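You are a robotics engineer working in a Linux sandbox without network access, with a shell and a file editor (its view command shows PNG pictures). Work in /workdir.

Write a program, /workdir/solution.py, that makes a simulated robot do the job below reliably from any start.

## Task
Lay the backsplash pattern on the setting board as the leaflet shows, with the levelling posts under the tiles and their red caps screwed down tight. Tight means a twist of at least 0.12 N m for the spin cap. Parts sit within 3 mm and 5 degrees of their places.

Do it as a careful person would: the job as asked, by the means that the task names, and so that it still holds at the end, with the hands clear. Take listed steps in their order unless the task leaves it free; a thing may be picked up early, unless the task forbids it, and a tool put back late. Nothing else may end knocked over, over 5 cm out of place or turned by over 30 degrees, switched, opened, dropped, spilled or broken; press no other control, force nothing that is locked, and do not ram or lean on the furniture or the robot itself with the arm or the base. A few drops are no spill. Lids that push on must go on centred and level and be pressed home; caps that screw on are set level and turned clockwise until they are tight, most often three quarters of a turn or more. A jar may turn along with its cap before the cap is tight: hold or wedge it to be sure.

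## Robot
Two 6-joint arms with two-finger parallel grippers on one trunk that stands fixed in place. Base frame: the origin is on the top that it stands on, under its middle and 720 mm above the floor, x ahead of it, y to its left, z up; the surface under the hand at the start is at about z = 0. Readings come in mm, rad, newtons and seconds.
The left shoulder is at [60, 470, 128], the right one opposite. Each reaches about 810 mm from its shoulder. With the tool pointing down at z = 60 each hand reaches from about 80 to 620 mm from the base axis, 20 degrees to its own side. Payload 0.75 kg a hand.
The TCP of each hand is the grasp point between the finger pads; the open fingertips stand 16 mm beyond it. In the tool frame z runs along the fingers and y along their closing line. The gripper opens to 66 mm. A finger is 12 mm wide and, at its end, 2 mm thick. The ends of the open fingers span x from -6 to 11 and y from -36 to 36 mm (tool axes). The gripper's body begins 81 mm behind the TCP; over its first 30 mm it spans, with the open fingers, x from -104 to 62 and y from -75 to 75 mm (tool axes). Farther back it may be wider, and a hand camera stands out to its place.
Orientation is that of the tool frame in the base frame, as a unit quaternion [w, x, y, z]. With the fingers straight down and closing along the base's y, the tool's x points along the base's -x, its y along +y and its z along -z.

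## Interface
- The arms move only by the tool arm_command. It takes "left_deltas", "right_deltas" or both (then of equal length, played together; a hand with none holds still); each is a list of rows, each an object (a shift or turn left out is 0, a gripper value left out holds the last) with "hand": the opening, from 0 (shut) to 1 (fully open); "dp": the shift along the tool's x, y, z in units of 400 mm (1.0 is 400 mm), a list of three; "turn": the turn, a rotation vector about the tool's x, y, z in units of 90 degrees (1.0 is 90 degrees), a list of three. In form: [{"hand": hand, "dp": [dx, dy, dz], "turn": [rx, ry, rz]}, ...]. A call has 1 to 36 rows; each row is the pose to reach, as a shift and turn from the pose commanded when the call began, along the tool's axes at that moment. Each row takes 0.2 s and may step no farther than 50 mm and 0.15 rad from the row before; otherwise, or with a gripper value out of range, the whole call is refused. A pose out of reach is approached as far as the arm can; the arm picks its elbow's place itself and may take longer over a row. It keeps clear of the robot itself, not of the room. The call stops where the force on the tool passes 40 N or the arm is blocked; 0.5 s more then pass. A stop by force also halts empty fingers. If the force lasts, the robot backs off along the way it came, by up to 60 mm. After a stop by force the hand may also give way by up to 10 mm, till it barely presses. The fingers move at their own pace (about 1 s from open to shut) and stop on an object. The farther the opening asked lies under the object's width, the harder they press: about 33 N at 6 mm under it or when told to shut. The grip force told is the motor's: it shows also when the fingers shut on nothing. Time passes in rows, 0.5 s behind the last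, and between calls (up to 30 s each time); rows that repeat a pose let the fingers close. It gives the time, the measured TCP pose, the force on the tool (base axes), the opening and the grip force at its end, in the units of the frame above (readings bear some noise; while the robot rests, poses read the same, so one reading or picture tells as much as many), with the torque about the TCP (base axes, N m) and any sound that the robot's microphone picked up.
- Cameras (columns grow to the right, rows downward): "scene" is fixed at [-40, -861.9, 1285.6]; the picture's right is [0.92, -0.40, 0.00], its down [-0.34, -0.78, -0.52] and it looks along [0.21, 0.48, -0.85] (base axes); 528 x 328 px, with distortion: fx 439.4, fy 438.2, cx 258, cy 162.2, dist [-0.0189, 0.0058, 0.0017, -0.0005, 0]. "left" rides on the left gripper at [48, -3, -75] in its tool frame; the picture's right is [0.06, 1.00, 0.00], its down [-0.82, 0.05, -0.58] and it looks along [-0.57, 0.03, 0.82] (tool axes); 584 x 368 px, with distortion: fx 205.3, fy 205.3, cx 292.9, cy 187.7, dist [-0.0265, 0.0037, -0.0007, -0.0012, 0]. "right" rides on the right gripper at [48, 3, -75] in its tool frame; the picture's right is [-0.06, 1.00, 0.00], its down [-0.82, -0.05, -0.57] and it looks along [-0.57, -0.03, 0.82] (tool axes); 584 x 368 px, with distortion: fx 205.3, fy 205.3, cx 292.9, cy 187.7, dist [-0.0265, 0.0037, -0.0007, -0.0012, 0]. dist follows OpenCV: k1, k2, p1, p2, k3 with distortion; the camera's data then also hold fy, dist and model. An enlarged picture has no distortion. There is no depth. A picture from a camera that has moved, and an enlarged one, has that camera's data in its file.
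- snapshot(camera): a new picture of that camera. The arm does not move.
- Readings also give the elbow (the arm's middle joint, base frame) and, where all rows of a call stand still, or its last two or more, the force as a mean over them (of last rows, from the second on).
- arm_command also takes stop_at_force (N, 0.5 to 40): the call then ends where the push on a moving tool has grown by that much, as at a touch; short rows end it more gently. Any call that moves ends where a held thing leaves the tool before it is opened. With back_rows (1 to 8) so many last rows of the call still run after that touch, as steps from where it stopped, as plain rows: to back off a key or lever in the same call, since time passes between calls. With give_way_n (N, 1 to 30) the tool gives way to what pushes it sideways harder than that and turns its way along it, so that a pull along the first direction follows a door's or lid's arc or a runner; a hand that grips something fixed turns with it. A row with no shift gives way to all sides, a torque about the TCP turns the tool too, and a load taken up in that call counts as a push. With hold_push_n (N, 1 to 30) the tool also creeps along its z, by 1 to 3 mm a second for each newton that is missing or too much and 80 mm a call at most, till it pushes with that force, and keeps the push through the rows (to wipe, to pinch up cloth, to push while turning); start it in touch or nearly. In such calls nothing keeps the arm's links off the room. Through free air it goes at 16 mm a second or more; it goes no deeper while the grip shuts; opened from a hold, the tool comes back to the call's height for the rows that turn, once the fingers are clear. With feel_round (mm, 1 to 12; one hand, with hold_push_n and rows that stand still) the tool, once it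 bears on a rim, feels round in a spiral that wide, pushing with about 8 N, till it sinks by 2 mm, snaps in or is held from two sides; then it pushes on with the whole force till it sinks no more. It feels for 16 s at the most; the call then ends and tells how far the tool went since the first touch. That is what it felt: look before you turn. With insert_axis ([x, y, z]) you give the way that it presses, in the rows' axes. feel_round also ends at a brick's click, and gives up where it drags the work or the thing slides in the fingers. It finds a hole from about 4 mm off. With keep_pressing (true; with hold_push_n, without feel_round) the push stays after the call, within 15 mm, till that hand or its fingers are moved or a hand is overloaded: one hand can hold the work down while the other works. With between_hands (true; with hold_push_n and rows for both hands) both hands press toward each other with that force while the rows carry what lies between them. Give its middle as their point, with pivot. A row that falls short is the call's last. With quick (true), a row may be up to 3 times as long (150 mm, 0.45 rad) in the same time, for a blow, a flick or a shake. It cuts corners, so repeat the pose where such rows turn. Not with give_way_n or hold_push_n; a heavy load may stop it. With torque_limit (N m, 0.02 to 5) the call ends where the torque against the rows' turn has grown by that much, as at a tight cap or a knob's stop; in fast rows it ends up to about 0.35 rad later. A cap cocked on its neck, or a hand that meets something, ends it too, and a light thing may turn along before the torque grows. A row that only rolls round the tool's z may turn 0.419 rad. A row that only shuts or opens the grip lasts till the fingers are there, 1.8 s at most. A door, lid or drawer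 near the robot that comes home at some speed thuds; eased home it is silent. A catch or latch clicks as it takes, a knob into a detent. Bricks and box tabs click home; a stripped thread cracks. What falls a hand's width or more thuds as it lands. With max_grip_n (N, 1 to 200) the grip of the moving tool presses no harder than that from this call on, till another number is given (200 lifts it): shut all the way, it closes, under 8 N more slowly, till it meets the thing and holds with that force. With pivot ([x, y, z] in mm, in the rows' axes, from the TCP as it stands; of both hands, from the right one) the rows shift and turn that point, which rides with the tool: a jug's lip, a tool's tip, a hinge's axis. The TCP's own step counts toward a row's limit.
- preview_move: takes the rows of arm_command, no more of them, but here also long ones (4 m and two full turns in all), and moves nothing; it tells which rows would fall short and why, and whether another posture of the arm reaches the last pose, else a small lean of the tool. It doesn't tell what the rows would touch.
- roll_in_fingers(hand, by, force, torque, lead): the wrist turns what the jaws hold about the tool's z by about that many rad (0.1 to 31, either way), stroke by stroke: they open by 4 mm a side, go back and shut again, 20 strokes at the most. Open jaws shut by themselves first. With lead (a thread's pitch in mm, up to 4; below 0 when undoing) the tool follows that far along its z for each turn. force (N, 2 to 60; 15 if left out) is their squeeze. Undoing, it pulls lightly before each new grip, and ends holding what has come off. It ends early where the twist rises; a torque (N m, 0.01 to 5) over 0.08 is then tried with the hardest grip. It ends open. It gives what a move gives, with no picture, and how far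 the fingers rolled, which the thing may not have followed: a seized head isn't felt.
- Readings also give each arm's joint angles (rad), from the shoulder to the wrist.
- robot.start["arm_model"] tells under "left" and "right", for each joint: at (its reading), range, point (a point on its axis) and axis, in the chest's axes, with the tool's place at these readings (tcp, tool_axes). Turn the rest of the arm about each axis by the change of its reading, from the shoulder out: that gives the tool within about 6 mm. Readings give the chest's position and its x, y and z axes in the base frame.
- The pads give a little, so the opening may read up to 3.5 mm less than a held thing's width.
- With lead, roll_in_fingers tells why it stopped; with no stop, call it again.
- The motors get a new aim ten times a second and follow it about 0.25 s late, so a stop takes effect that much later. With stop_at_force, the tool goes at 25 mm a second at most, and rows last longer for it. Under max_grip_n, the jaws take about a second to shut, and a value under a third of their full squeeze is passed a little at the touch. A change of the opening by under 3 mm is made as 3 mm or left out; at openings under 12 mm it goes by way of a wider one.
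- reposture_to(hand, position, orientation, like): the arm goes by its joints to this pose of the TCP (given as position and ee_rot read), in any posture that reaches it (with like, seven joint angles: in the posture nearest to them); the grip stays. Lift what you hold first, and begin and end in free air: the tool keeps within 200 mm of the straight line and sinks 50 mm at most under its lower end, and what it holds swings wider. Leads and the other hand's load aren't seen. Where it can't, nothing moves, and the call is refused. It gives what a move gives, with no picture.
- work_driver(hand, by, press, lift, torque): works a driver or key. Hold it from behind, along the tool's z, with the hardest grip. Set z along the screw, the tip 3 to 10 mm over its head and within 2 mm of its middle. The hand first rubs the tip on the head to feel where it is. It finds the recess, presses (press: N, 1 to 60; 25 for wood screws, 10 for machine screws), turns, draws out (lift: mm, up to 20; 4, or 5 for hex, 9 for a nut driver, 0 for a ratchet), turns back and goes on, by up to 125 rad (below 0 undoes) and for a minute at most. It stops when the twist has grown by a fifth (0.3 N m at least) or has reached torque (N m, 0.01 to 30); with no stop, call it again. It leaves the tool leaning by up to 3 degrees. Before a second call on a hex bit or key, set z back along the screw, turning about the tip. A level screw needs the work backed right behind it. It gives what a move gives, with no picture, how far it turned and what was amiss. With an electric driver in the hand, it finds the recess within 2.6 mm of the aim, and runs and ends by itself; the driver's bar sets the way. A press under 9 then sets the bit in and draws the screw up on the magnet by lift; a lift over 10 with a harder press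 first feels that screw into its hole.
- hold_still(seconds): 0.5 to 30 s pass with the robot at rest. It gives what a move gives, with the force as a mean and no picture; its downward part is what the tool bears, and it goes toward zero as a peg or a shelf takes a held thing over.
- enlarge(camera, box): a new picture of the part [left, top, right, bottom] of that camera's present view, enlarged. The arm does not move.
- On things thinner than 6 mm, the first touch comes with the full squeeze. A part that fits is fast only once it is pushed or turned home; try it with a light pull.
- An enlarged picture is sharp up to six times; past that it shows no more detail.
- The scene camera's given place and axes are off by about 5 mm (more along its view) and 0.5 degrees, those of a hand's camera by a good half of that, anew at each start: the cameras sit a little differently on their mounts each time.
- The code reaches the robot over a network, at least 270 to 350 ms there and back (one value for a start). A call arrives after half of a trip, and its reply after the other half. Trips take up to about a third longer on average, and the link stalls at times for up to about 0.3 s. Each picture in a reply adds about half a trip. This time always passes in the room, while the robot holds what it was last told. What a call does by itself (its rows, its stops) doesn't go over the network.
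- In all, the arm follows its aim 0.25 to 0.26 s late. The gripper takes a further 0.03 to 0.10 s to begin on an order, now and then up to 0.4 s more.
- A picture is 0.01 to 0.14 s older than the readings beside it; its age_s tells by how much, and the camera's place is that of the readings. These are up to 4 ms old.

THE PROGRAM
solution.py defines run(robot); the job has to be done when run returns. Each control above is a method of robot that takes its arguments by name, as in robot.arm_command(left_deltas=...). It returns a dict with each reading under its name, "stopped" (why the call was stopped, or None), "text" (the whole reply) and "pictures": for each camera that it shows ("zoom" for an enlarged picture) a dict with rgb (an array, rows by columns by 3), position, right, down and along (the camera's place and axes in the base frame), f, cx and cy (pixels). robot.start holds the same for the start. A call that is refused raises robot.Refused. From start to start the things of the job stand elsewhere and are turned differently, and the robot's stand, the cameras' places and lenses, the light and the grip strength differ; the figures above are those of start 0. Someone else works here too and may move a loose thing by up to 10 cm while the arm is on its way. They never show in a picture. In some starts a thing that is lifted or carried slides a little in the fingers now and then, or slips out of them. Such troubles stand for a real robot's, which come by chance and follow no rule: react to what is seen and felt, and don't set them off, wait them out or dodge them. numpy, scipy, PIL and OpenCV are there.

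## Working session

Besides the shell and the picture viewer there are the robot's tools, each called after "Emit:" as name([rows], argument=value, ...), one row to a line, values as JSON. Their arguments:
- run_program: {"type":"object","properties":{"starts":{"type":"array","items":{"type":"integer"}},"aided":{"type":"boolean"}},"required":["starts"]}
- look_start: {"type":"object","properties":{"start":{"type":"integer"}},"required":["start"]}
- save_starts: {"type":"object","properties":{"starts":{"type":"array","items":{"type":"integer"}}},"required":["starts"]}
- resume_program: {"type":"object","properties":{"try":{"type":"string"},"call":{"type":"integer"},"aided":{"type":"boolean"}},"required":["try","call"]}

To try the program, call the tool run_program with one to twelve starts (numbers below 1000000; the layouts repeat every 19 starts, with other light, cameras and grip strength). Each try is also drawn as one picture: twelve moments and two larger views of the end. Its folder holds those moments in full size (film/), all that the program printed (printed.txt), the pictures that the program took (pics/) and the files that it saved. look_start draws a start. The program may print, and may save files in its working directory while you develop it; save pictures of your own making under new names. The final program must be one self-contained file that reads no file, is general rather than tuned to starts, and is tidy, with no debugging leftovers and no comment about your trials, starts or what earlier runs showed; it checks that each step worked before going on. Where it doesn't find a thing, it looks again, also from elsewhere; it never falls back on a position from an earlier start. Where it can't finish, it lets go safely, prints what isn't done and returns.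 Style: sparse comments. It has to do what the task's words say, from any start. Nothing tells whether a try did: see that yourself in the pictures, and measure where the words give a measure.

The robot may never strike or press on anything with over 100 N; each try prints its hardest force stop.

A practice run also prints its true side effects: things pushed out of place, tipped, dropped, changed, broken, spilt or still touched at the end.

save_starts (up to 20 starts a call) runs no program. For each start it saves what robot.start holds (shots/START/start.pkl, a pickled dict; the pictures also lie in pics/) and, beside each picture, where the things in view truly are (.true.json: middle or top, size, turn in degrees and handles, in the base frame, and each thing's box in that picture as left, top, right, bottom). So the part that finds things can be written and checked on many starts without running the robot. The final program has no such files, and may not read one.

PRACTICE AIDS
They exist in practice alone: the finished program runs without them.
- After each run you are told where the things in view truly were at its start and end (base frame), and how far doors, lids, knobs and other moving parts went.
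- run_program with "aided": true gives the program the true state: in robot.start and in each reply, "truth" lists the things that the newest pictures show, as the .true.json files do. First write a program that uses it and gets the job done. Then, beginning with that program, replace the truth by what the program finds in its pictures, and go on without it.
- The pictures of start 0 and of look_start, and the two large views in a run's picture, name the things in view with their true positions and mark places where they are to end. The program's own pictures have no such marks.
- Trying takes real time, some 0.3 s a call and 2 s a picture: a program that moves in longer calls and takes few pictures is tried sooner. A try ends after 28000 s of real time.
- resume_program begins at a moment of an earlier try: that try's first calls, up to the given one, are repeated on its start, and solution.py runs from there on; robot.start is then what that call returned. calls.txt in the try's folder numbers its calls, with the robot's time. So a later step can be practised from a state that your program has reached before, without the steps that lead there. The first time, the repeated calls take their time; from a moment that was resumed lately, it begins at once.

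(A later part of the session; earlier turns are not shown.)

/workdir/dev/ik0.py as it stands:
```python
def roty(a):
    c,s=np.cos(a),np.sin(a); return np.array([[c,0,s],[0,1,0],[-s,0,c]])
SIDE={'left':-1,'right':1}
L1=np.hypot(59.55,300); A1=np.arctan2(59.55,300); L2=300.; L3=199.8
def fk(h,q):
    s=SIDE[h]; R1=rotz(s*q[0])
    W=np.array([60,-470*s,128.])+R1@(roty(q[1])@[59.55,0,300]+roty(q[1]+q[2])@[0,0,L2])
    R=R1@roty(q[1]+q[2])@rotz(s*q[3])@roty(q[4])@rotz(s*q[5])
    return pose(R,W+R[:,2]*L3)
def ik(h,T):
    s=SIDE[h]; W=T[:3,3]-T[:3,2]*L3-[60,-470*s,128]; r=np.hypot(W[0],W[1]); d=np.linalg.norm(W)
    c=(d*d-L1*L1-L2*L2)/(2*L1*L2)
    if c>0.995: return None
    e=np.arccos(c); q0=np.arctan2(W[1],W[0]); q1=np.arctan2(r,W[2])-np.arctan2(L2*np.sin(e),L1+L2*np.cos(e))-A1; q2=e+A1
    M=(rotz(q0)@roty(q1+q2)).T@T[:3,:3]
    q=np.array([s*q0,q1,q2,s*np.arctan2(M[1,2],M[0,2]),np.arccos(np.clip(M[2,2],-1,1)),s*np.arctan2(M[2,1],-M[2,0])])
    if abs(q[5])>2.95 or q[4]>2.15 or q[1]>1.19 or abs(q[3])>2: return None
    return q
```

```bash
cd /workdir && cat src/30_shapes.py dev/vis0.py dev/rec.py dev/draw.py dev/mont.py
```

```text
# ---------------------------------------------------------------- shapes

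class Solid:
    """A convex body with points strung along its edges."""

    def __init__(self, corners, gap=2.5, crease=0.55):
        self.corners = np.array(corners, float)
        hull = ConvexHull(self.corners)
        self.planes = np.unique(hull.equations.round(5), axis=0)
        points, ways, faces, lengths = [], [], [], []
        for i, simplex in enumerate(hull.simplices):
            for k, j in enumerate(hull.neighbors[i]):
                if j < i or hull.equations[i, :3] @ hull.equations[j, :3] > 0.9999:
                    continue
                a, b = self.corners[np.delete(simplex, k)]
                length = np.linalg.norm(b - a)
                count = max(1, int(round(length / gap)))
                for t in (np.arange(count) + 0.5) / count:
                    points.append(a + (b - a) * t)
                    ways.append((b - a) / length)
                    faces.append(hull.equations[[i, j], :3])
                    lengths.append(length / count)
        self.points, self.ways, self.faces = np.array(points), np.array(ways), np.array(faces)
        self.sharp = (self.faces[:, 0] * self.faces[:, 1]).sum(1) < np.cos(crease)

    def hides(self, eye, X, grow=0.0):
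        """Whether the body lies between the eye and the points (all in its own frame)."""
        start = self.planes[:, :3] @ eye + self.planes[:, 3] - grow
        rate = (X - eye) @ self.planes[:, :3].T
        t = -start / np.where(np.abs(rate) < 1e-9, 1e-9, rate)
        enter = np.where(rate < 0, t, 0).max(1)
        leave = np.where(rate >= 0, t, 1).min(1)
        return enter < np.minimum(leave, 1)


def box(x, y, z0, z1):
    return [(a * x / 2, b * y / 2, z) for a in (-1, 1) for b in (-1, 1) for z in (z0, z1)]


def turned(profile, sides=32):
    angles = np.arange(sides) * 2 * np.pi / sides
    return [(r * np.cos(a), r * np.sin(a), z) for r, z in profile for a in angles]


class Shape:
    """A part as convex solids. Its frame has z up from the middle of its foot; the fingers close along y."""

    def __init__(self, name, solids, size, period):
        self.name, self.solids, self.size, self.period = name, solids, np.array(size, float), period

    def edges(self, eye):
        """Points, directions and outline flags of the edges seen from the eye."""
        found = []
        for solid in self.solids:
            front = np.einsum('nkc,nc->nk', solid.faces, eye - solid.points) > 0
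            outline = front[:, 0] != front[:, 1]
            seen = outline | (front.all(1) & solid.sharp)
            for other in self.solids:
                if other is not solid:
                    seen &= ~other.hides(eye, solid.points, -0.15)
                    outline &= ~other.hides(eye, eye + (solid.points - eye) * 3)
            found.append((solid.points[seen], solid.ways[seen], outline[seen]))
        return [np.concatenate(column) for column in zip(*found)]

    def hides(self, eye, X, grow=0.0):
        return np.any([solid.hides(eye, X, grow) for solid in self.solids], axis=0)


def trim_corners():
    arc = [(9 * np.cos(a), 11 + 9 * np.sin(a)) for a in np.linspace(0, np.pi, 15)]
    return [(x, y, z) for x in (-63.75, 63.75) for y, z in arc + [(-9, 0), (9, 0)]]


BLADE = box(17, 4, 2, 11) + box(9, 4, 14, 14)[::2]
LONG = Shape('long tile', [Solid(box(101, 48, 0, 12))], (101, 48, 12), np.pi)
SQUARE = Shape('square tile', [Solid(box(48, 48, 0, 12), 2.0)], (48, 48, 12), np.pi / 2)
TRIM = Shape('pencil trim', [Solid(trim_corners())], (127.5, 18, 20), np.pi)
POST = Shape('levelling post', [Solid(box(24, 30, 0, 2), 1.5), Solid(BLADE, 1.5),
                                Solid(turned([(2, 14), (2, 35.5), (1.3, 36.5)], 12), 1.2, 1.0)], (24, 30, 36.5), np.pi)
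CAP = Shape('spin cap', [Solid(turned([(19, 0), (19, 3), (13, 10)], 48), 2.5, 1.0),
                         Solid(turned([(13, 10), (13, 30)], 40), 2.0)], (38, 38, 30), 0.0)


def finger(side, opening):
    corners = [(-6, 0, 16), (6, 0, 16), (-6, 2, 16), (6, 2, 16), (-18, 0, -70), (42, 0, -70), (-18, 30, -70), (42, 30, -70)]
    return np.array([(x, side * (opening / 2 + y), z) for x, y, z in corners])

import numpy as np, cv2
from scipy.spatial.transform import Rotation as Rot
from scipy import ndimage
def rotz(a):
    c,s=np.cos(a),np.sin(a); return np.array([[c,-s,0],[s,c,0],[0,0,1.]])
def pose(R=None,p=(0,0,0)):
    T=np.eye(4)
    if R is not None: T[:3,:3]=R
    T[:3,3]=p; return T
def inv(T): return pose(T[:3,:3].T,-T[:3,:3].T@T[:3,3])
def app(T,X): return np.asarray(X,float)@T[:3,:3].T+T[:3,3]
def twist(v): return pose(Rot.from_rotvec(v[3:]).as_matrix(),v[:3])
def untwist(T): return np.r_[T[:3,3],Rot.from_matrix(T[:3,:3]).as_rotvec()]
class View:
    def __init__(s,pic):
        s.rgb=pic['rgb']; s.fx=pic['f']; s.fy=pic.get('fy',pic['f']); s.cx=pic['cx']; s.cy=pic['cy']
        s.dist=np.array(pic.get('dist',np.zeros(5)),float)
        u,_,vt=np.linalg.svd(np.c_[pic['right'],pic['down'],pic['along']])
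        s.T=pose(u@vt,pic['position']); s.h,s.w=s.rgb.shape[:2]
        s.log=np.log(s.rgb.astype(np.float32)+20)
    def px(s,X):
        z=np.maximum(X[...,2],1e-3); x=X[...,0]/z; y=X[...,1]/z
        k1,k2,p1,p2,k3=s.dist; r=np.minimum(x*x+y*y,4.0); g=1+r*(k1+r*(k2+r*k3))
        return np.stack([s.cx+s.fx*(x*g+2*p1*x*y+p2*(r+2*x*x)),s.cy+s.fy*(y*g+p1*(r+2*y*y)+2*p2*x*y)],-1)
def sample(img,uv):
    sh=uv.shape[:-1]; m=uv.reshape(-1,sh[-1],2).astype(np.float32)
    return cv2.remap(img,m[...,0],m[...,1],cv2.INTER_LINEAR,borderMode=cv2.BORDER_REPLICATE).reshape(sh+img.shape[2:])
ROWS=[-91,-38,15,68,91]
CROSS=[[-132.5,-79.5,26.5,132.5],[-132.5,-26.5,79.5,132.5],[-132.5,-26.5,26.5,132.5],[-132.5,0,132.5]]
SOCK=[(-38,53),(-38,-106),(15,-53)]
RIBW,RIBH=2.0,3.5
def rib_points(step=5.):
    P=[];D=[]
    for i,x in enumerate(ROWS):
        ys=np.arange(-128,128.1,step); cr=np.array((CROSS[i] if i<4 else [])+(CROSS[i-1] if i else []))
        for y in ys:
            if np.abs(cr-y).min()<5 or any(x==a and abs(y-b)<18 for a,b in SOCK): continue
            P.append((x,y,0));D.append((0,1,0))
    for i,c in enumerate(CROSS):
        for y in c:
            for x in np.arange(ROWS[i]+7,ROWS[i+1]-6,step): P.append((x,y,0));D.append((1,0,0))
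    return np.array(P,float),np.array(D,float)
RP,RD=rib_points()
def find_board(v,z=18):
    o=v.log[...,0]-v.log[...,2]
    s=2.5; xs=np.arange(0,700,s); ys=np.arange(-500,500,s)
    X=np.stack(list(np.meshgrid(xs,ys,indexing='ij'))+[np.full((len(xs),len(ys)),z)],-1)
    C=app(inv(v.T),X); uv=v.px(C)
    ok=(uv[...,0]>0)&(uv[...,0]<v.w-1)&(uv[...,1]>0)&(uv[...,1]<v.h-1)&(C[...,2]>10)
    m=sample(cv2.GaussianBlur(o,(0,0),0.7),uv)
    m=np.clip(cv2.morphologyEx(m,cv2.MORPH_TOPHAT,np.ones((5,5),np.uint8))-0.08,0,0.25)*ok
    m=cv2.GaussianBlur(m.astype(np.float32),(0,0),1.3)
    best=[]
    for a in np.radians(np.arange(-30,31,2.)):
      for sc in (0.94,1,1.06):
        t=np.zeros((141,141),np.float32); q=np.round(RP@rotz(a).T*sc/s).astype(int)+70
        np.add.at(t,(q[:,0],q[:,1]),1)
        t=cv2.GaussianBlur(t,(0,0),1)-cv2.GaussianBlur(t,(0,0),5)
        r=cv2.filter2D(m,-1,t,borderType=cv2.BORDER_CONSTANT); i,j=np.unravel_index(r.argmax(),r.shape)
        best.append((r[i,j],xs[i],ys[j],a))
    b=max(best); return pose(rotz(b[3]),(b[1],b[2],z)),b[0]
def rib_meas(v,T,rng,W=RIBW,H=RIBH):
    """T: board in camera"""
    o=v.log[...,0]-v.log[...,2]
    N=np.cross(RD,[0,0,1.]); C=app(T,RP+[0,0,H/2]); uv=v.px(C)
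    t=v.px(app(T,RP+[0,0,H/2]+RD))-uv; t/=np.linalg.norm(t,axis=1)[:,None]+1e-9; n=np.c_[-t[:,1],t[:,0]]
    e=np.stack([((v.px(app(T,RP+d))-uv)*n).sum(1) for d in (N*W,-N*W,np.array([0,0,H]))],1)
    lo,hi=e.min(1),e.max(1); half=np.maximum((hi-lo)/2,0.8); mid=(hi+lo)/2
    ok=(C[:,2]>20)&(uv[:,0]>3)&(uv[:,0]<v.w-4)&(uv[:,1]>3)&(uv[:,1]<v.h-4)
    idx=np.nonzero(ok)[0]
    if len(idx)<5: return idx,None,None,None
    uv,n,t,half,mid=uv[idx],n[idx],t[idx],half[idx],mid[idx]
    unit=np.maximum(half,1.5)/4; K=int(rng*2)+12; k=np.arange(-K,K+1)
    pts=uv[:,None]+n[:,None]*(mid[:,None]+k[None]*unit[:,None])[...,None]
    prof=sum(sample(o,pts+t[:,None]*d*unit[:,None,None]) for d in (-3,-1.5,0,1.5,3))/5
    inside=(pts[...,0]>0)&(pts[...,0]<v.w-1)&(pts[...,1]>0)&(pts[...,1]<v.h-1)
    c=ndimage.uniform_filter1d(ndimage.uniform_filter1d(prof,7,axis=1),3,axis=1); sd=ndimage.uniform_filter1d(prof,3,axis=1)
    side=np.maximum(np.roll(sd,9,1),np.roll(sd,-9,1)); avg=(np.roll(sd,9,1)+np.roll(sd,-9,1))/2
    r=(c-side)*np.roll(inside,10,1)*np.roll(inside,-10,1); r[:,:11]=0; r[:,-11:]=0
    j=(r*(1-0.3*(k/K)**2)).argmax(1); a=np.arange(len(j)); st=r[a,j]
    w=np.clip(prof[a[:,None],np.clip(j[:,None]+np.arange(-8,9),0,2*K)]-(side[a,j]+0.3*st)[:,None],0,0.4*np.abs(st)[:,None]+1e-6)+1e-9
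    off=k[j]+(w*np.arange(-8,9)).sum(1)/w.sum(1)
    good=st>max(0.08,0.3*np.percentile(st,80))
    target=((uv*n).sum(1)+off*unit)
    return idx[good],n[good],target[good],(unit*2)[good]
def fit_board(views,T,H=RIBH,W=RIBW,ranges=(14,10,6,4,3,2)):
    for rng in ranges:
        M=[(v,)+rib_meas(v,T,rng,W,H) for v in views]; M=[m for m in M if m[2] is not None and len(m[1])]
        if not M: return T,0,9
        def res(T): return np.concatenate([((v.px(app(T,RP[i]+[0,0,H/2]))*n).sum(1)-t)/u for v,i,n,t,u in M])
        for it in range(5):
            r=res(T); J=np.stack([(res(T@twist(d))-r)/d.sum() for d in np.diag([.01]*3+[1e-4]*3)],1)
            sc=max(0.15,rng/6); w=1/(1+(r/sc)**2)
            T=T@twist(-np.linalg.solve(J.T@(J*w[:,None])+np.diag([1e-4]*3+[1]*3),J.T@(w*r)))
    r=res(T); inl=np.abs(r)<0.6
    return T,int(inl.sum()),float(np.sqrt(np.mean(r[inl]**2))) if inl.any() else 9

import pickle as _pk, time as _tm
np.set_printoptions(precision=2, suppress=True, linewidth=200)
class Rec:
    def __init__(s, robot): s._r = robot; s.start = robot.start; s.Refused = robot.Refused; s.log = [('start', {}, robot.start)]; s.t0 = _tm.time()
    def __getattr__(s, name):
        def f(**k):
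            r = getattr(s._r, name)(**k); s.log.append((name, k, r)); return r
        return f
    def note(s, what, *a): s.log.append(('note', what, a))
    def save(s): _pk.dump(s.log, open('log.pkl', 'wb'))
_out = open('out.txt', 'w')
def say(*a): print(*a, file=_out, flush=True)
def draw(view,shape,T,img=None,k=2,col=None):
    """T in camera frame"""
    if img is None: img=cv2.resize(view.rgb,None,fx=k,fy=k,interpolation=cv2.INTER_CUBIC)
    P,D,o=shape.edges(inv(T)[:3,3])
    for u,oo in zip(view.pixels(apply(T,P)),o):
        if np.abs(u).max()<5000: cv2.circle(img,(int(round(((u[0]+.5)*k-.5)*16)),int(round(((u[1]+.5)*k-.5)*16))),14,col or ((0,255,0) if oo else (255,255,0)),-1,cv2.LINE_AA,4)
    return img
def sheet(ims,out='/tmp/m.png',cols=3):
    H=max(i.shape[0] for i in ims);W=max(i.shape[1] for i in ims); o=np.zeros((H*((len(ims)+cols-1)//cols),W*cols,3),np.uint8)
    for n,i in enumerate(ims): o[n//cols*H:n//cols*H+i.shape[0],n%cols*W:n%cols*W+i.shape[1]]=i
    cv2.imwrite(out,o[...,::-1])
import sys
from PIL import Image, ImageDraw
def mont(files,out,cols=2,rot=False,scale=1.0):
    ims=[Image.open(f).convert('RGB') for f in files]
    if rot: ims=[i.rotate(180) for i in ims]
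    if scale!=1: ims=[i.resize((int(i.size[0]*scale),int(i.size[1]*scale)),Image.LANCZOS) for i in ims]
    W=max(i.size[0] for i in ims);H=max(i.size[1] for i in ims)
    o=Image.new('RGB',(W*cols,H*((len(ims)+cols-1)//cols)))
    for k,i in enumerate(ims):
        o.paste(i,((k%cols)*W,(k//cols)*H))
        ImageDraw.Draw(o).text(((k%cols)*W+3,(k//cols)*H+3),files[k].split('/')[-1],fill=(255,255,0))
    o.save(out)
if __name__=='__main__':
    a=sys.argv[1:]
    mont(a[4:],a[0],int(a[1]),a[2]=='1',float(a[3]))
```

View /workdir/start0/pics/000_scene.png

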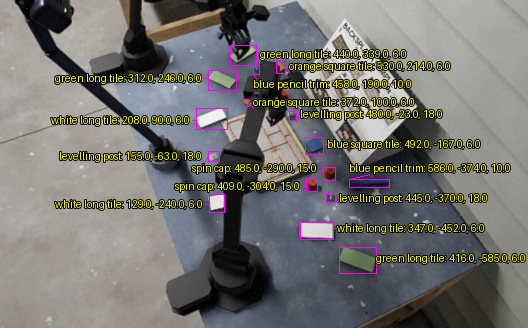

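```bash
cd /workdir && cat dev/p4.py dev/ana3.py dev/ana2.py; ls runs/004_start6 runs/004_start6/pics | head -60; cat shots/3/pics/000_scene.true.json | head -c 1500
```

```text
class View:
    def __init__(s,p,a): s.p=p
def run(robot):
    robot=Rec(robot); rng=np.random.default_rng(0)
    L,R=Arm(robot,'left'),Arm(robot,'right')
    try:
        R.move(pointing_down([280,-200,200])); L.move(pointing_down([330,60,130])); L.look([180,90,410,210])
        for yaw in (0,np.pi/2):
            L.move(pointing_down([330,60,130],yaw))
            R.move(pointing_down([330,-110,110],np.pi/2,0.9)); R.look([225,120,360,270])
        R.move(pointing_down([280,-200,200])); L.move(pointing_down([250,500,200]))
        R.move(pointing_down([320,-90,110])); R.look([180,90,410,210])
        for i in range(10):
            while True:
                T=pointing_down([rng.uniform(200,450),rng.uniform(-350,50),95],rng.uniform(-1.6,1.6),rng.uniform(-.3,.3))
                if R.joints(raised(T,40)) is not None and R.joints(T) is not None: break
            R.move(raised(T,40)); say('arr',R.miss(raised(T,40)),R.q[2])
            for dz,sp in ((15,12),(0,6)):
                R.move(raised(T,dz),sp); say('  down',R.miss(raised(T,dz))[0],R.force)
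                for k in range(3):
                    R.follow([R.joints(raised(T,dz))]); say('     ',R.miss(raised(T,dz))[0],1000*(R.joints(raised(T,dz))-R.q))
            T=flat(*rng.normal(0,1.2,2))@T
            for k in range(3):
                R.follow([R.joints(T)]); say('  side',R.miss(T)[0],1000*(R.joints(T)-R.q))
            R.move(raised(T,40))
    finally:
        robot.save(); print('real',_tm.time()-robot.t0)
exec(open('dev/ana2.py').read().split("if __name__")[0])
for s,rec in D.items():
    Ms={}
    for h in ('right','left'):
        R=[r for r in rec if r['h']==h]
        Ms[h]=M=mean_pose([inv(fk(h,r['q']))@r['cam'] for r in R])
        for r in R: r['qm']=ik(h,r['cam']@inv(M))
    R=[r for r in rec if r['h']=='right'][:26]+[r for r in rec if r['h']=='left']
    B0=mean_pose([r['cam']@r['T'] for r in R]); B0=pose(None,B0[:3,3])
    S=np.array([1,1,1,.01,.01,.01])
    def res(x):
        B=B0@twist(x[:6]*S); o=[]
        for r in R:
            y=x[6:18] if r['h']=='right' else x[18:30]
            E=untwist(inv(fk(r['h'],r['qm']+y[6:]*.01)@Ms[r['h']]@twist(y[:6]*S))@B@inv(r['T']))
            o.append(E*[1,1,1,150,150,150])
        return np.r_[np.ravel(o),x[6:]/np.tile([10,10,10,2,2,2]+[15]*6,2),x[3:5]*10]
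    f=least_squares(res,np.zeros(30),loss='soft_l1',f_scale=0.5); e=f.fun[:len(R)*6].reshape(-1,6)
    print(s,'B',(B0@twist(f.x[:6]*S))[:3,3],np.degrees(f.x[3:6]*.01))
    for h,y,ee in (('right',f.x[6:18],e[:26]),('left',f.x[18:30],e[26:])):
        print('  ',h,'mount',y[:3],np.degrees(y[3:6]*.01),'off',np.degrees(y[6:]*.01),'rms',ee.std(0))
    if s==11:
        for r,ee in zip(R[26:],e[26:]): print(ee,r['q'],r['n'])
    R=[r for r in rec if r['h']=='right'][26:]
    if s==6:
      for r in R:
        y=f.x[6:18];B=B0@twist(f.x[:6]*S)
        print((B@inv(r['T']))[:3,3]-(fk('right',r['qm']+y[6:]*.01)@Ms['right']@twist(y[:6]*S))[:3,3],'cmd',fk('right',r['qc'])[:3,3],'read',r['tcp'][:3,3],'cam',fk('right',r['qm'])[:3,3],np.round(1000*(r['qc']-r['q'])))
import sys,pickle,time; sys.path.insert(0,'dev')
exec(open('dev/base.py').read()+open('dev/vis0.py').read()+open('dev/ik0.py').read())
from scipy.optimize import least_squares
D=pickle.load(open('/tmp/cal.pkl','rb'))
def mean_pose(Ts):
    T=Ts[0]
    for i in range(3): T=T@twist(np.mean([untwist(inv(T)@x) for x in Ts],0))
    return T
def grav(h,q):
    a1=q[1]+A1; a2=q[1]+q[2]; T=fk(h,q); s=SIDE[h]; R1=rotz(s*q[0]); z=R1.T@T[:3,2]
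    Rf=roty(a2); ax4=Rf[:,2]; ax5=Rf@rotz(s*q[3])[:,1]
    tq=np.cross(z*0.1,[0,0,-1.])
    return np.array([0,2.0*0.3*np.sin(a1)+1.4*0.3*np.sin(a2)+tq[1],1.4*0.3*np.sin(a2)+tq[1],s*tq@ax4,tq@ax5,0])
if __name__=='__main__':
  for s,rec in D.items():
    for h in ('right','left'):
        R=[r for r in rec if r['h']==h]
        M=mean_pose([inv(fk(h,r['q']))@r['cam'] for r in R])
        for r in R: r['qm']=ik(h,r['cam']@inv(M))
        print(s,h,'mount',M[:3,3],'dq',1000*np.mean([r['qm']-r['q'] for r in R],0),1000*np.std([r['qm']-r['q'] for r in R],0))
        R=[r for r in R[:26] if r['n']>100]
        B0=mean_pose([r['cam']@r['T'] for r in R])
        def res(x,mode):
            B=B0@twist(x[:6]*[1,1,1,.01,.01,.01]); Mt=M@twist(x[6:12]*[1,1,1,.01,.01,.01]); o=[]
            for r in R:
                q=r['qm']+x[12:18]*.01
                if mode>=1: q=q+grav(h,r['qm'])*x[18:24]*.01
                if mode>=2: q=q+np.clip((r['qc']-r['q'])/0.003,-1,1)*x[24:30]*.01
                E=untwist(inv(fk(h,q)@Mt)@B@inv(r['T']))
                o.append(E*[1,1,1,150,150,150])
            return np.r_[np.ravel(o),x[6:9]/3,x[9:12]/0.5,x[12:]/10,x[:6]/100]
        for mode in (0,1,2):
            f=least_squares(res,np.zeros(30),args=(mode,)); e=f.fun[:len(R)*6].reshape(-1,6)
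            B=B0@twist(f.x[:6]*[1,1,1,.01,.01,.01])
            print('  mode',mode,'rms',e.std(0)/[1,1,1,2.6,2.6,2.6],'off',np.degrees(f.x[12:18]*.01),'B',B[:3,3],np.degrees(untwist(B)[3:]))
            if mode==2: print('     mount',f.x[6:12],'grav',f.x[18:24],'back',np.degrees(f.x[24:]*.01))
runs/004_start6:
calls.txt
film
film.png
log.pkl
pics
printed.txt
solution.py

runs/004_start6/pics:
000_left.json
000_left.png
000_right.json
000_right.png
000_scene.json
000_scene.png
005_right.json
005_right.png
007_right.json
007_right.png
010_right.json
010_right.png
012_right.json
012_right.png
015_right.json
015_right.png
017_right.json
017_right.png
020_right.json
020_right.png
022_right.json
022_right.png
025_right.json
025_right.png
027_right.json
027_right.png
029_right.json
029_right.png
032_right.json
032_right.png
035_right.json
035_right.png
037_right.json
037_right.png
040_right.json
040_right.png
042_right.json
042_right.png
044_right.json
044_right.png
047_right.json
047_right.png
049_right.json
049_right.png
052_right.json
052_right.png
054_right.json
054_right.png
057_right.json
057_right.png
{"time_s": 0.0, "things": [{"name": "white long tile", "centre": [294.0, 159.0, 6.0], "size": [101.0, 48.0, 12.0], "yaw": -165.0, "tilt": 0, "foot_top_z": [0.0, 12.0], "box": [203, 142, 224, 162]}, {"name": "green long tile", "centre": [175.0, -100.0, 6.0], "size": [101.0, 48.0, 12.0], "yaw": -113.0, "tilt": 0, "foot_top_z": [0.0, 12.0], "box": [224, 190, 242, 213]}, {"name": "orange square tile", "centre": [430.0, 401.0, 6.0], "size": [48.0, 48.0, 12.0], "yaw": 87.0, "tilt": 0, "foot_top_z": [0.0, 12.0], "box": [197, 105, 210, 115]}, {"name": "blue square tile", "centre": [411.0, -228.0, 6.0], "size": [48.0, 48.0, 12.0], "yaw": -10.0, "tilt": 0, "foot_top_z": [0.0, 12.0],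 "box": [289, 181, 302, 195]}, {"name": "white long tile", "centre": [279.0, -308.0, 6.0], "size": [101.0, 48.0, 12.0], "yaw": 107.0, "tilt": 0, "foot_top_z": [0.0, 12.0], "box": [282, 210, 300, 228]}, {"name": "green long tile", "centre": [134.0, 28.0, 6.0], "size": [101.0, 48.0, 12.0], "yaw": 62.0, "tilt": 0, "foot_top_z": [0.0, 12.0], "box": [198, 178, 213, 201]}, {"name": "green long tile", "centre": [222.0, 301.0, 6.0], "size": [101.0, 48.0, 12.0], "yaw": -122.0, "tilt": 0, "foot_top_z": [0.0, 12.0], "box": [176, 134, 188, 153]}, {"name": "orange square tile", "centre": [328.0, 455.0, 6.0], "size": [48.0, 48.0, 12.0], "yaw": -28.0, "tilt": 0, "foot_top_z": [0.0, 12.0], "box": [174, 110, 186, 120]}, {"name": "white long tile", "centre": [406.0, -549.0, 6.0], "size": [101.0, 48.0, 12.0], "yaw": -37.0, "ti
```

```bash
cd /workdir && ls runs/003_start0/pics/*.png | wc -l && python3 dev/mont.py /tmp/m.png 3 1 1 $(ls runs/003_start0/pics/*.png | sed -n '1,60p' | awk 'NR%4==0' | head -12)
```

```text
23
```

View /tmp/m.png

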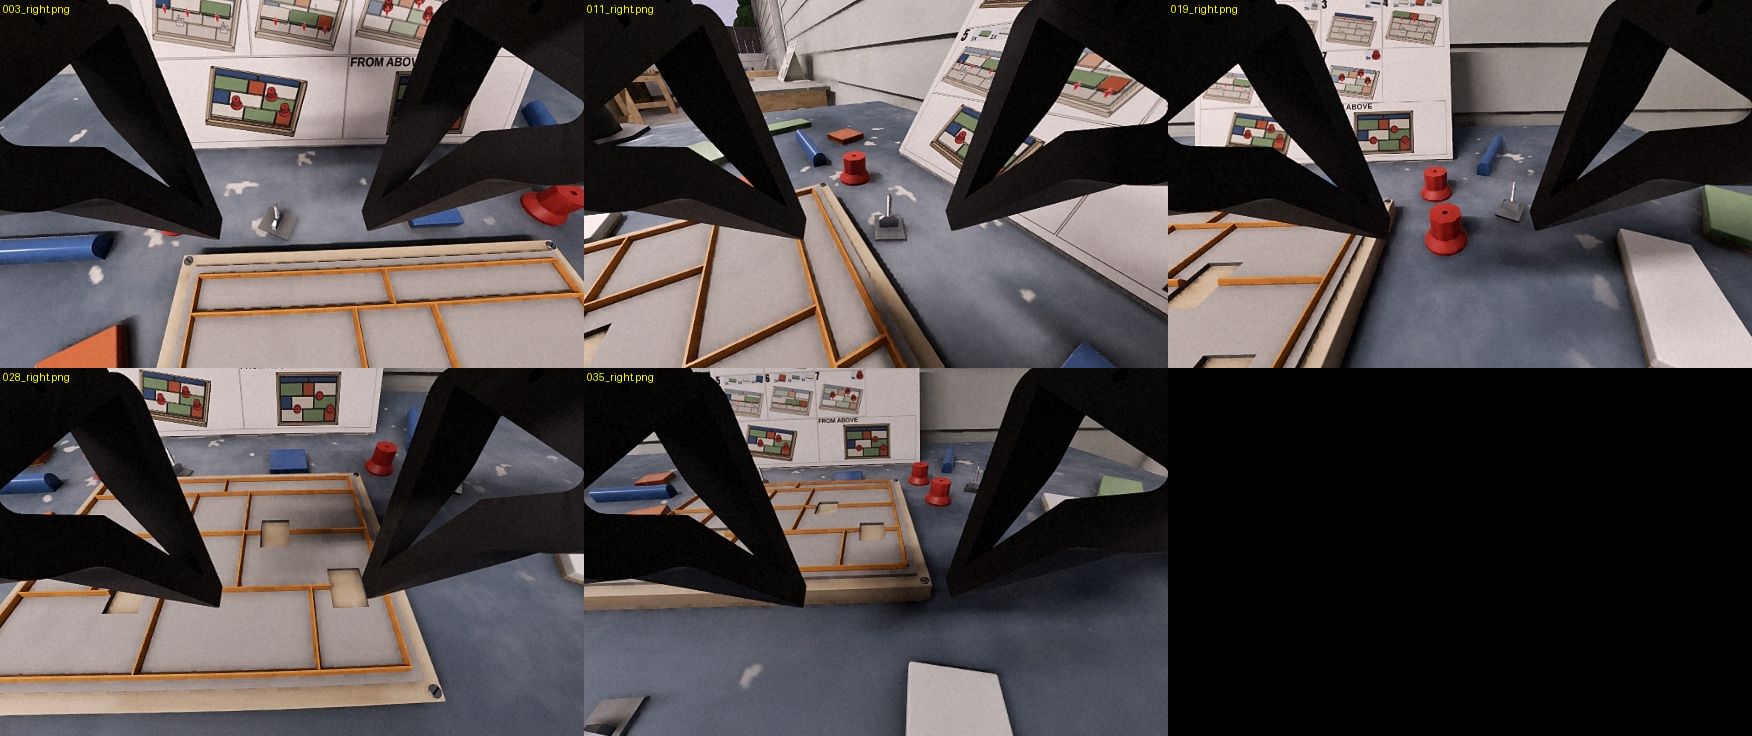

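```bash
cd /workdir && ls runs/005_start6/pics/*.png runs/006_start6/pics/*.png; python3 dev/mont.py /tmp/m.png 2 1 1.4 $(ls runs/005_start6/pics/*zoom*.png | head -4)
```

```text
runs/005_start6/pics/000_left.png
runs/005_start6/pics/000_right.png
runs/005_start6/pics/000_scene.png
runs/005_start6/pics/003_zoom.png
runs/005_start6/pics/008_zoom.png
runs/005_start6/pics/012_zoom.png
runs/005_start6/pics/018_zoom.png
runs/006_start6/pics/000_left.png
runs/006_start6/pics/000_right.png
runs/006_start6/pics/000_scene.png
runs/006_start6/pics/004_right.png
runs/006_start6/pics/006_right.png
runs/006_start6/pics/008_right.png
runs/006_start6/pics/010_right.png
runs/006_start6/pics/013_right.png
runs/006_start6/pics/015_right.png
runs/006_start6/pics/017_right.png
runs/006_start6/pics/019_right.png
runs/006_start6/pics/022_right.png
runs/006_start6/pics/024_right.png
runs/006_start6/pics/026_right.png
runs/006_start6/pics/028_right.png
runs/006_start6/pics/031_right.png
runs/006_start6/pics/033_right.png
runs/006_start6/pics/035_right.png
runs/006_start6/pics/037_right.png
runs/006_start6/pics/040_right.png
runs/006_start6/pics/042_right.png
runs/006_start6/pics/044_right.png
runs/006_start6/pics/046_right.png
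runs/006_start6/pics/049_right.png
runs/006_start6/pics/051_right.png
runs/006_start6/pics/053_right.png
runs/006_start6/pics/055_right.png
runs/006_start6/pics/058_right.png
runs/006_start6/pics/060_right.png
runs/006_start6/pics/062_right.png
runs/006_start6/pics/064_right.png
runs/006_start6/pics/067_right.png
runs/006_start6/pics/069_right.png
runs/006_start6/pics/071_right.png
runs/006_start6/pics/073_right.png
runs/006_start6/pics/076_right.png
runs/006_start6/pics/078_right.png
runs/006_start6/pics/080_right.png
runs/006_start6/pics/082_right.png
runs/006_start6/pics/085_right.png
runs/006_start6/pics/087_right.png
runs/006_start6/pics/089_right.png
runs/006_start6/pics/091_right.png
runs/006_start6/pics/094_right.png
runs/006_start6/pics/096_right.png
runs/006_start6/pics/098_right.png
runs/006_start6/pics/100_right.png
runs/006_start6/pics/103_right.png
runs/006_start6/pics/105_right.png
runs/006_start6/pics/107_right.png
runs/006_start6/pics/109_right.png
runs/006_start6/pics/112_right.png
runs/006_start6/pics/114_right.png
runs/006_start6/pics/116_right.png
runs/006_start6/pics/118_right.png
runs/006_start6/pics/121_right.png
runs/006_start6/pics/123_right.png
runs/006_start6/pics/125_right.png
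```

View /tmp/m.png

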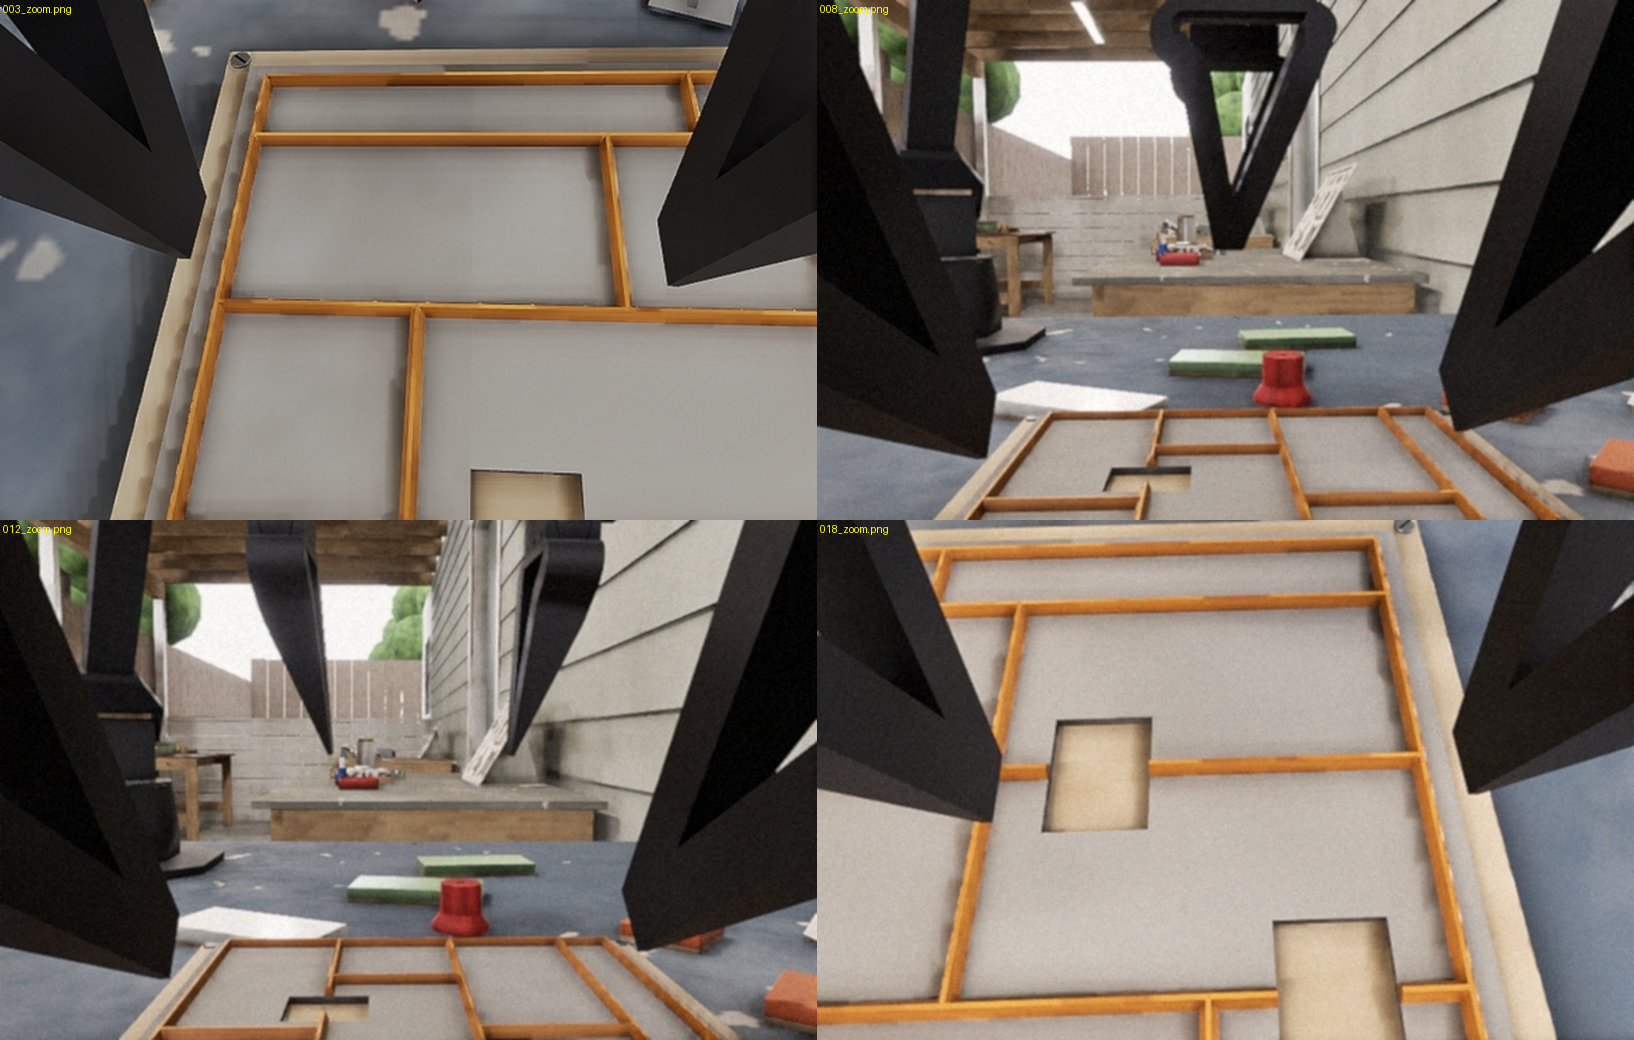

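```bash
cd /workdir
python3 - <<'E'
import pickle,numpy as np
np.set_printoptions(precision=2,suppress=True,linewidth=200)
import glob,json
allp={}
for s in range(19):
    st=pickle.load(open(f'shots/{s}/start.pkl','rb'))
    th={}
    for f in glob.glob(f'shots/{s}/pics/*.true.json'):
        for t in json.load(open(f))['things']: th[(t['name'],tuple(t['centre']))]=t
    P=np.array([k[1] for k in th])
    print(s,len(th),P[:,0].min(),P[:,0].max(),P[:,1].min(),P[:,1].max(), np.array(st['left_position']),np.array(st['right_position']),set(k[0] for k in th)-{'white long tile','green long tile','orange square tile','blue square tile','blue pencil trim','levelling post','spin cap'})
    allp[s]=list(th.values())
pickle.dump(allp,open('/tmp/allp.pkl','wb'))
import cv2
im=np.full((760,1400,3),255,np.uint8)
col={'white long tile':(150,150,150),'green long tile':(0,150,0),'orange square tile':(0,120,255),'blue square tile':(255,0,0),'blue pencil trim':(200,100,0),'levelling post':(0,0,0),'spin cap':(0,0,255)}
for s in allp:
    for t in allp[s]:
        c=t['centre'];r=cv2.boxPoints(((c[0],c[1]),t['size'][:2],t['yaw']))
        cv2.polylines(im,[np.int32(np.c_[700-r[:,1],740-r[:,0]])],True,col.get(t['name'],(0,0,0)),1)
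for y in (470,-470):
    cv2.circle(im,(700-y,680),100,(0,0,0),2);cv2.circle(im,(700-y,680),580,(180,180,180),1)
cv2.imwrite('/tmp/m.png',im)
E
```

```text
0 16 129.0 586.0 -585.0 339.0 [328.5 127.9 264. ] [ 329.1 -126.2  216.4] set()
1 16 128.0 569.0 -426.0 503.0 [335.6 106.9 216.4] [ 310.4 -166.9  264.7] set()
2 16 103.0 562.0 -605.0 375.0 [361.1 208.  216.7] [343.1 -80.7 215.4] set()
3 16 134.0 594.0 -549.0 455.0 [298.  189.3 252.2] [ 336.2 -104.8  216.4] set()
4 16 202.0 613.0 -599.0 339.0 [323.7 139.5 248.4] [ 322.2 -720.1  207.8] set()
5 16 149.0 607.0 -588.0 393.0 [313.8 162.  266.1] [ 325.5 -136.2  217. ] set()
6 16 134.0 562.0 -519.0 443.0 [372.6 187.1 217.1] [ 328.9 -128.1  216.8] set()
7 16 99.0 532.0 -525.0 396.0 [310.4 168.2 238.5] [ 314.3 -159.2  217.4] set()
8 16 156.0 547.0 -416.0 492.0 [309.2 171.2 279.3] [ 323.6 -140.2  265.2] set()
9 16 141.0 562.0 -379.0 603.0 [305.1 406.2 322.5] [288.6   7.8 215. ] set()
10 16 178.0 549.0 -392.0 490.0 [368.5 195.6 216.9] [347.3 -60.8 215.5] set()
11 16 156.0 529.0 -411.0 529.0 [404.7 263.9 217. ] [347.  -64.4 240.5] set()
12 16 145.0 528.0 -392.0 556.0 [405.3 375.5 254.8] [288.8 -11.  215.9] set()
13 16 120.0 592.0 -494.0 535.0 [347.1  59.7 215.6] [ 338.9 -244.   258.5] set()
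14 16 131.0 651.0 -472.0 432.0 [304.8 178.6 276.1] [ 335.8 -107.9  216. ] set()
15 16 104.0 585.0 -469.0 417.0 [329.1 126.5 216.7] [ 326.3 -133.8  245.7] set()
16 16 140.0 616.0 -470.0 492.0 [348.   53.8 215.7] [ 307.5 -174.   261.8] set()
17 16 150.0 585.0 -547.0 329.0 [350.3  44.5 215.2] [ 301.  -185.   288.6] set()
18 16 144.0 639.0 -509.0 434.0 [368.6 195.4 217.2] [ 335.2 -109.7  216.5] set()
```

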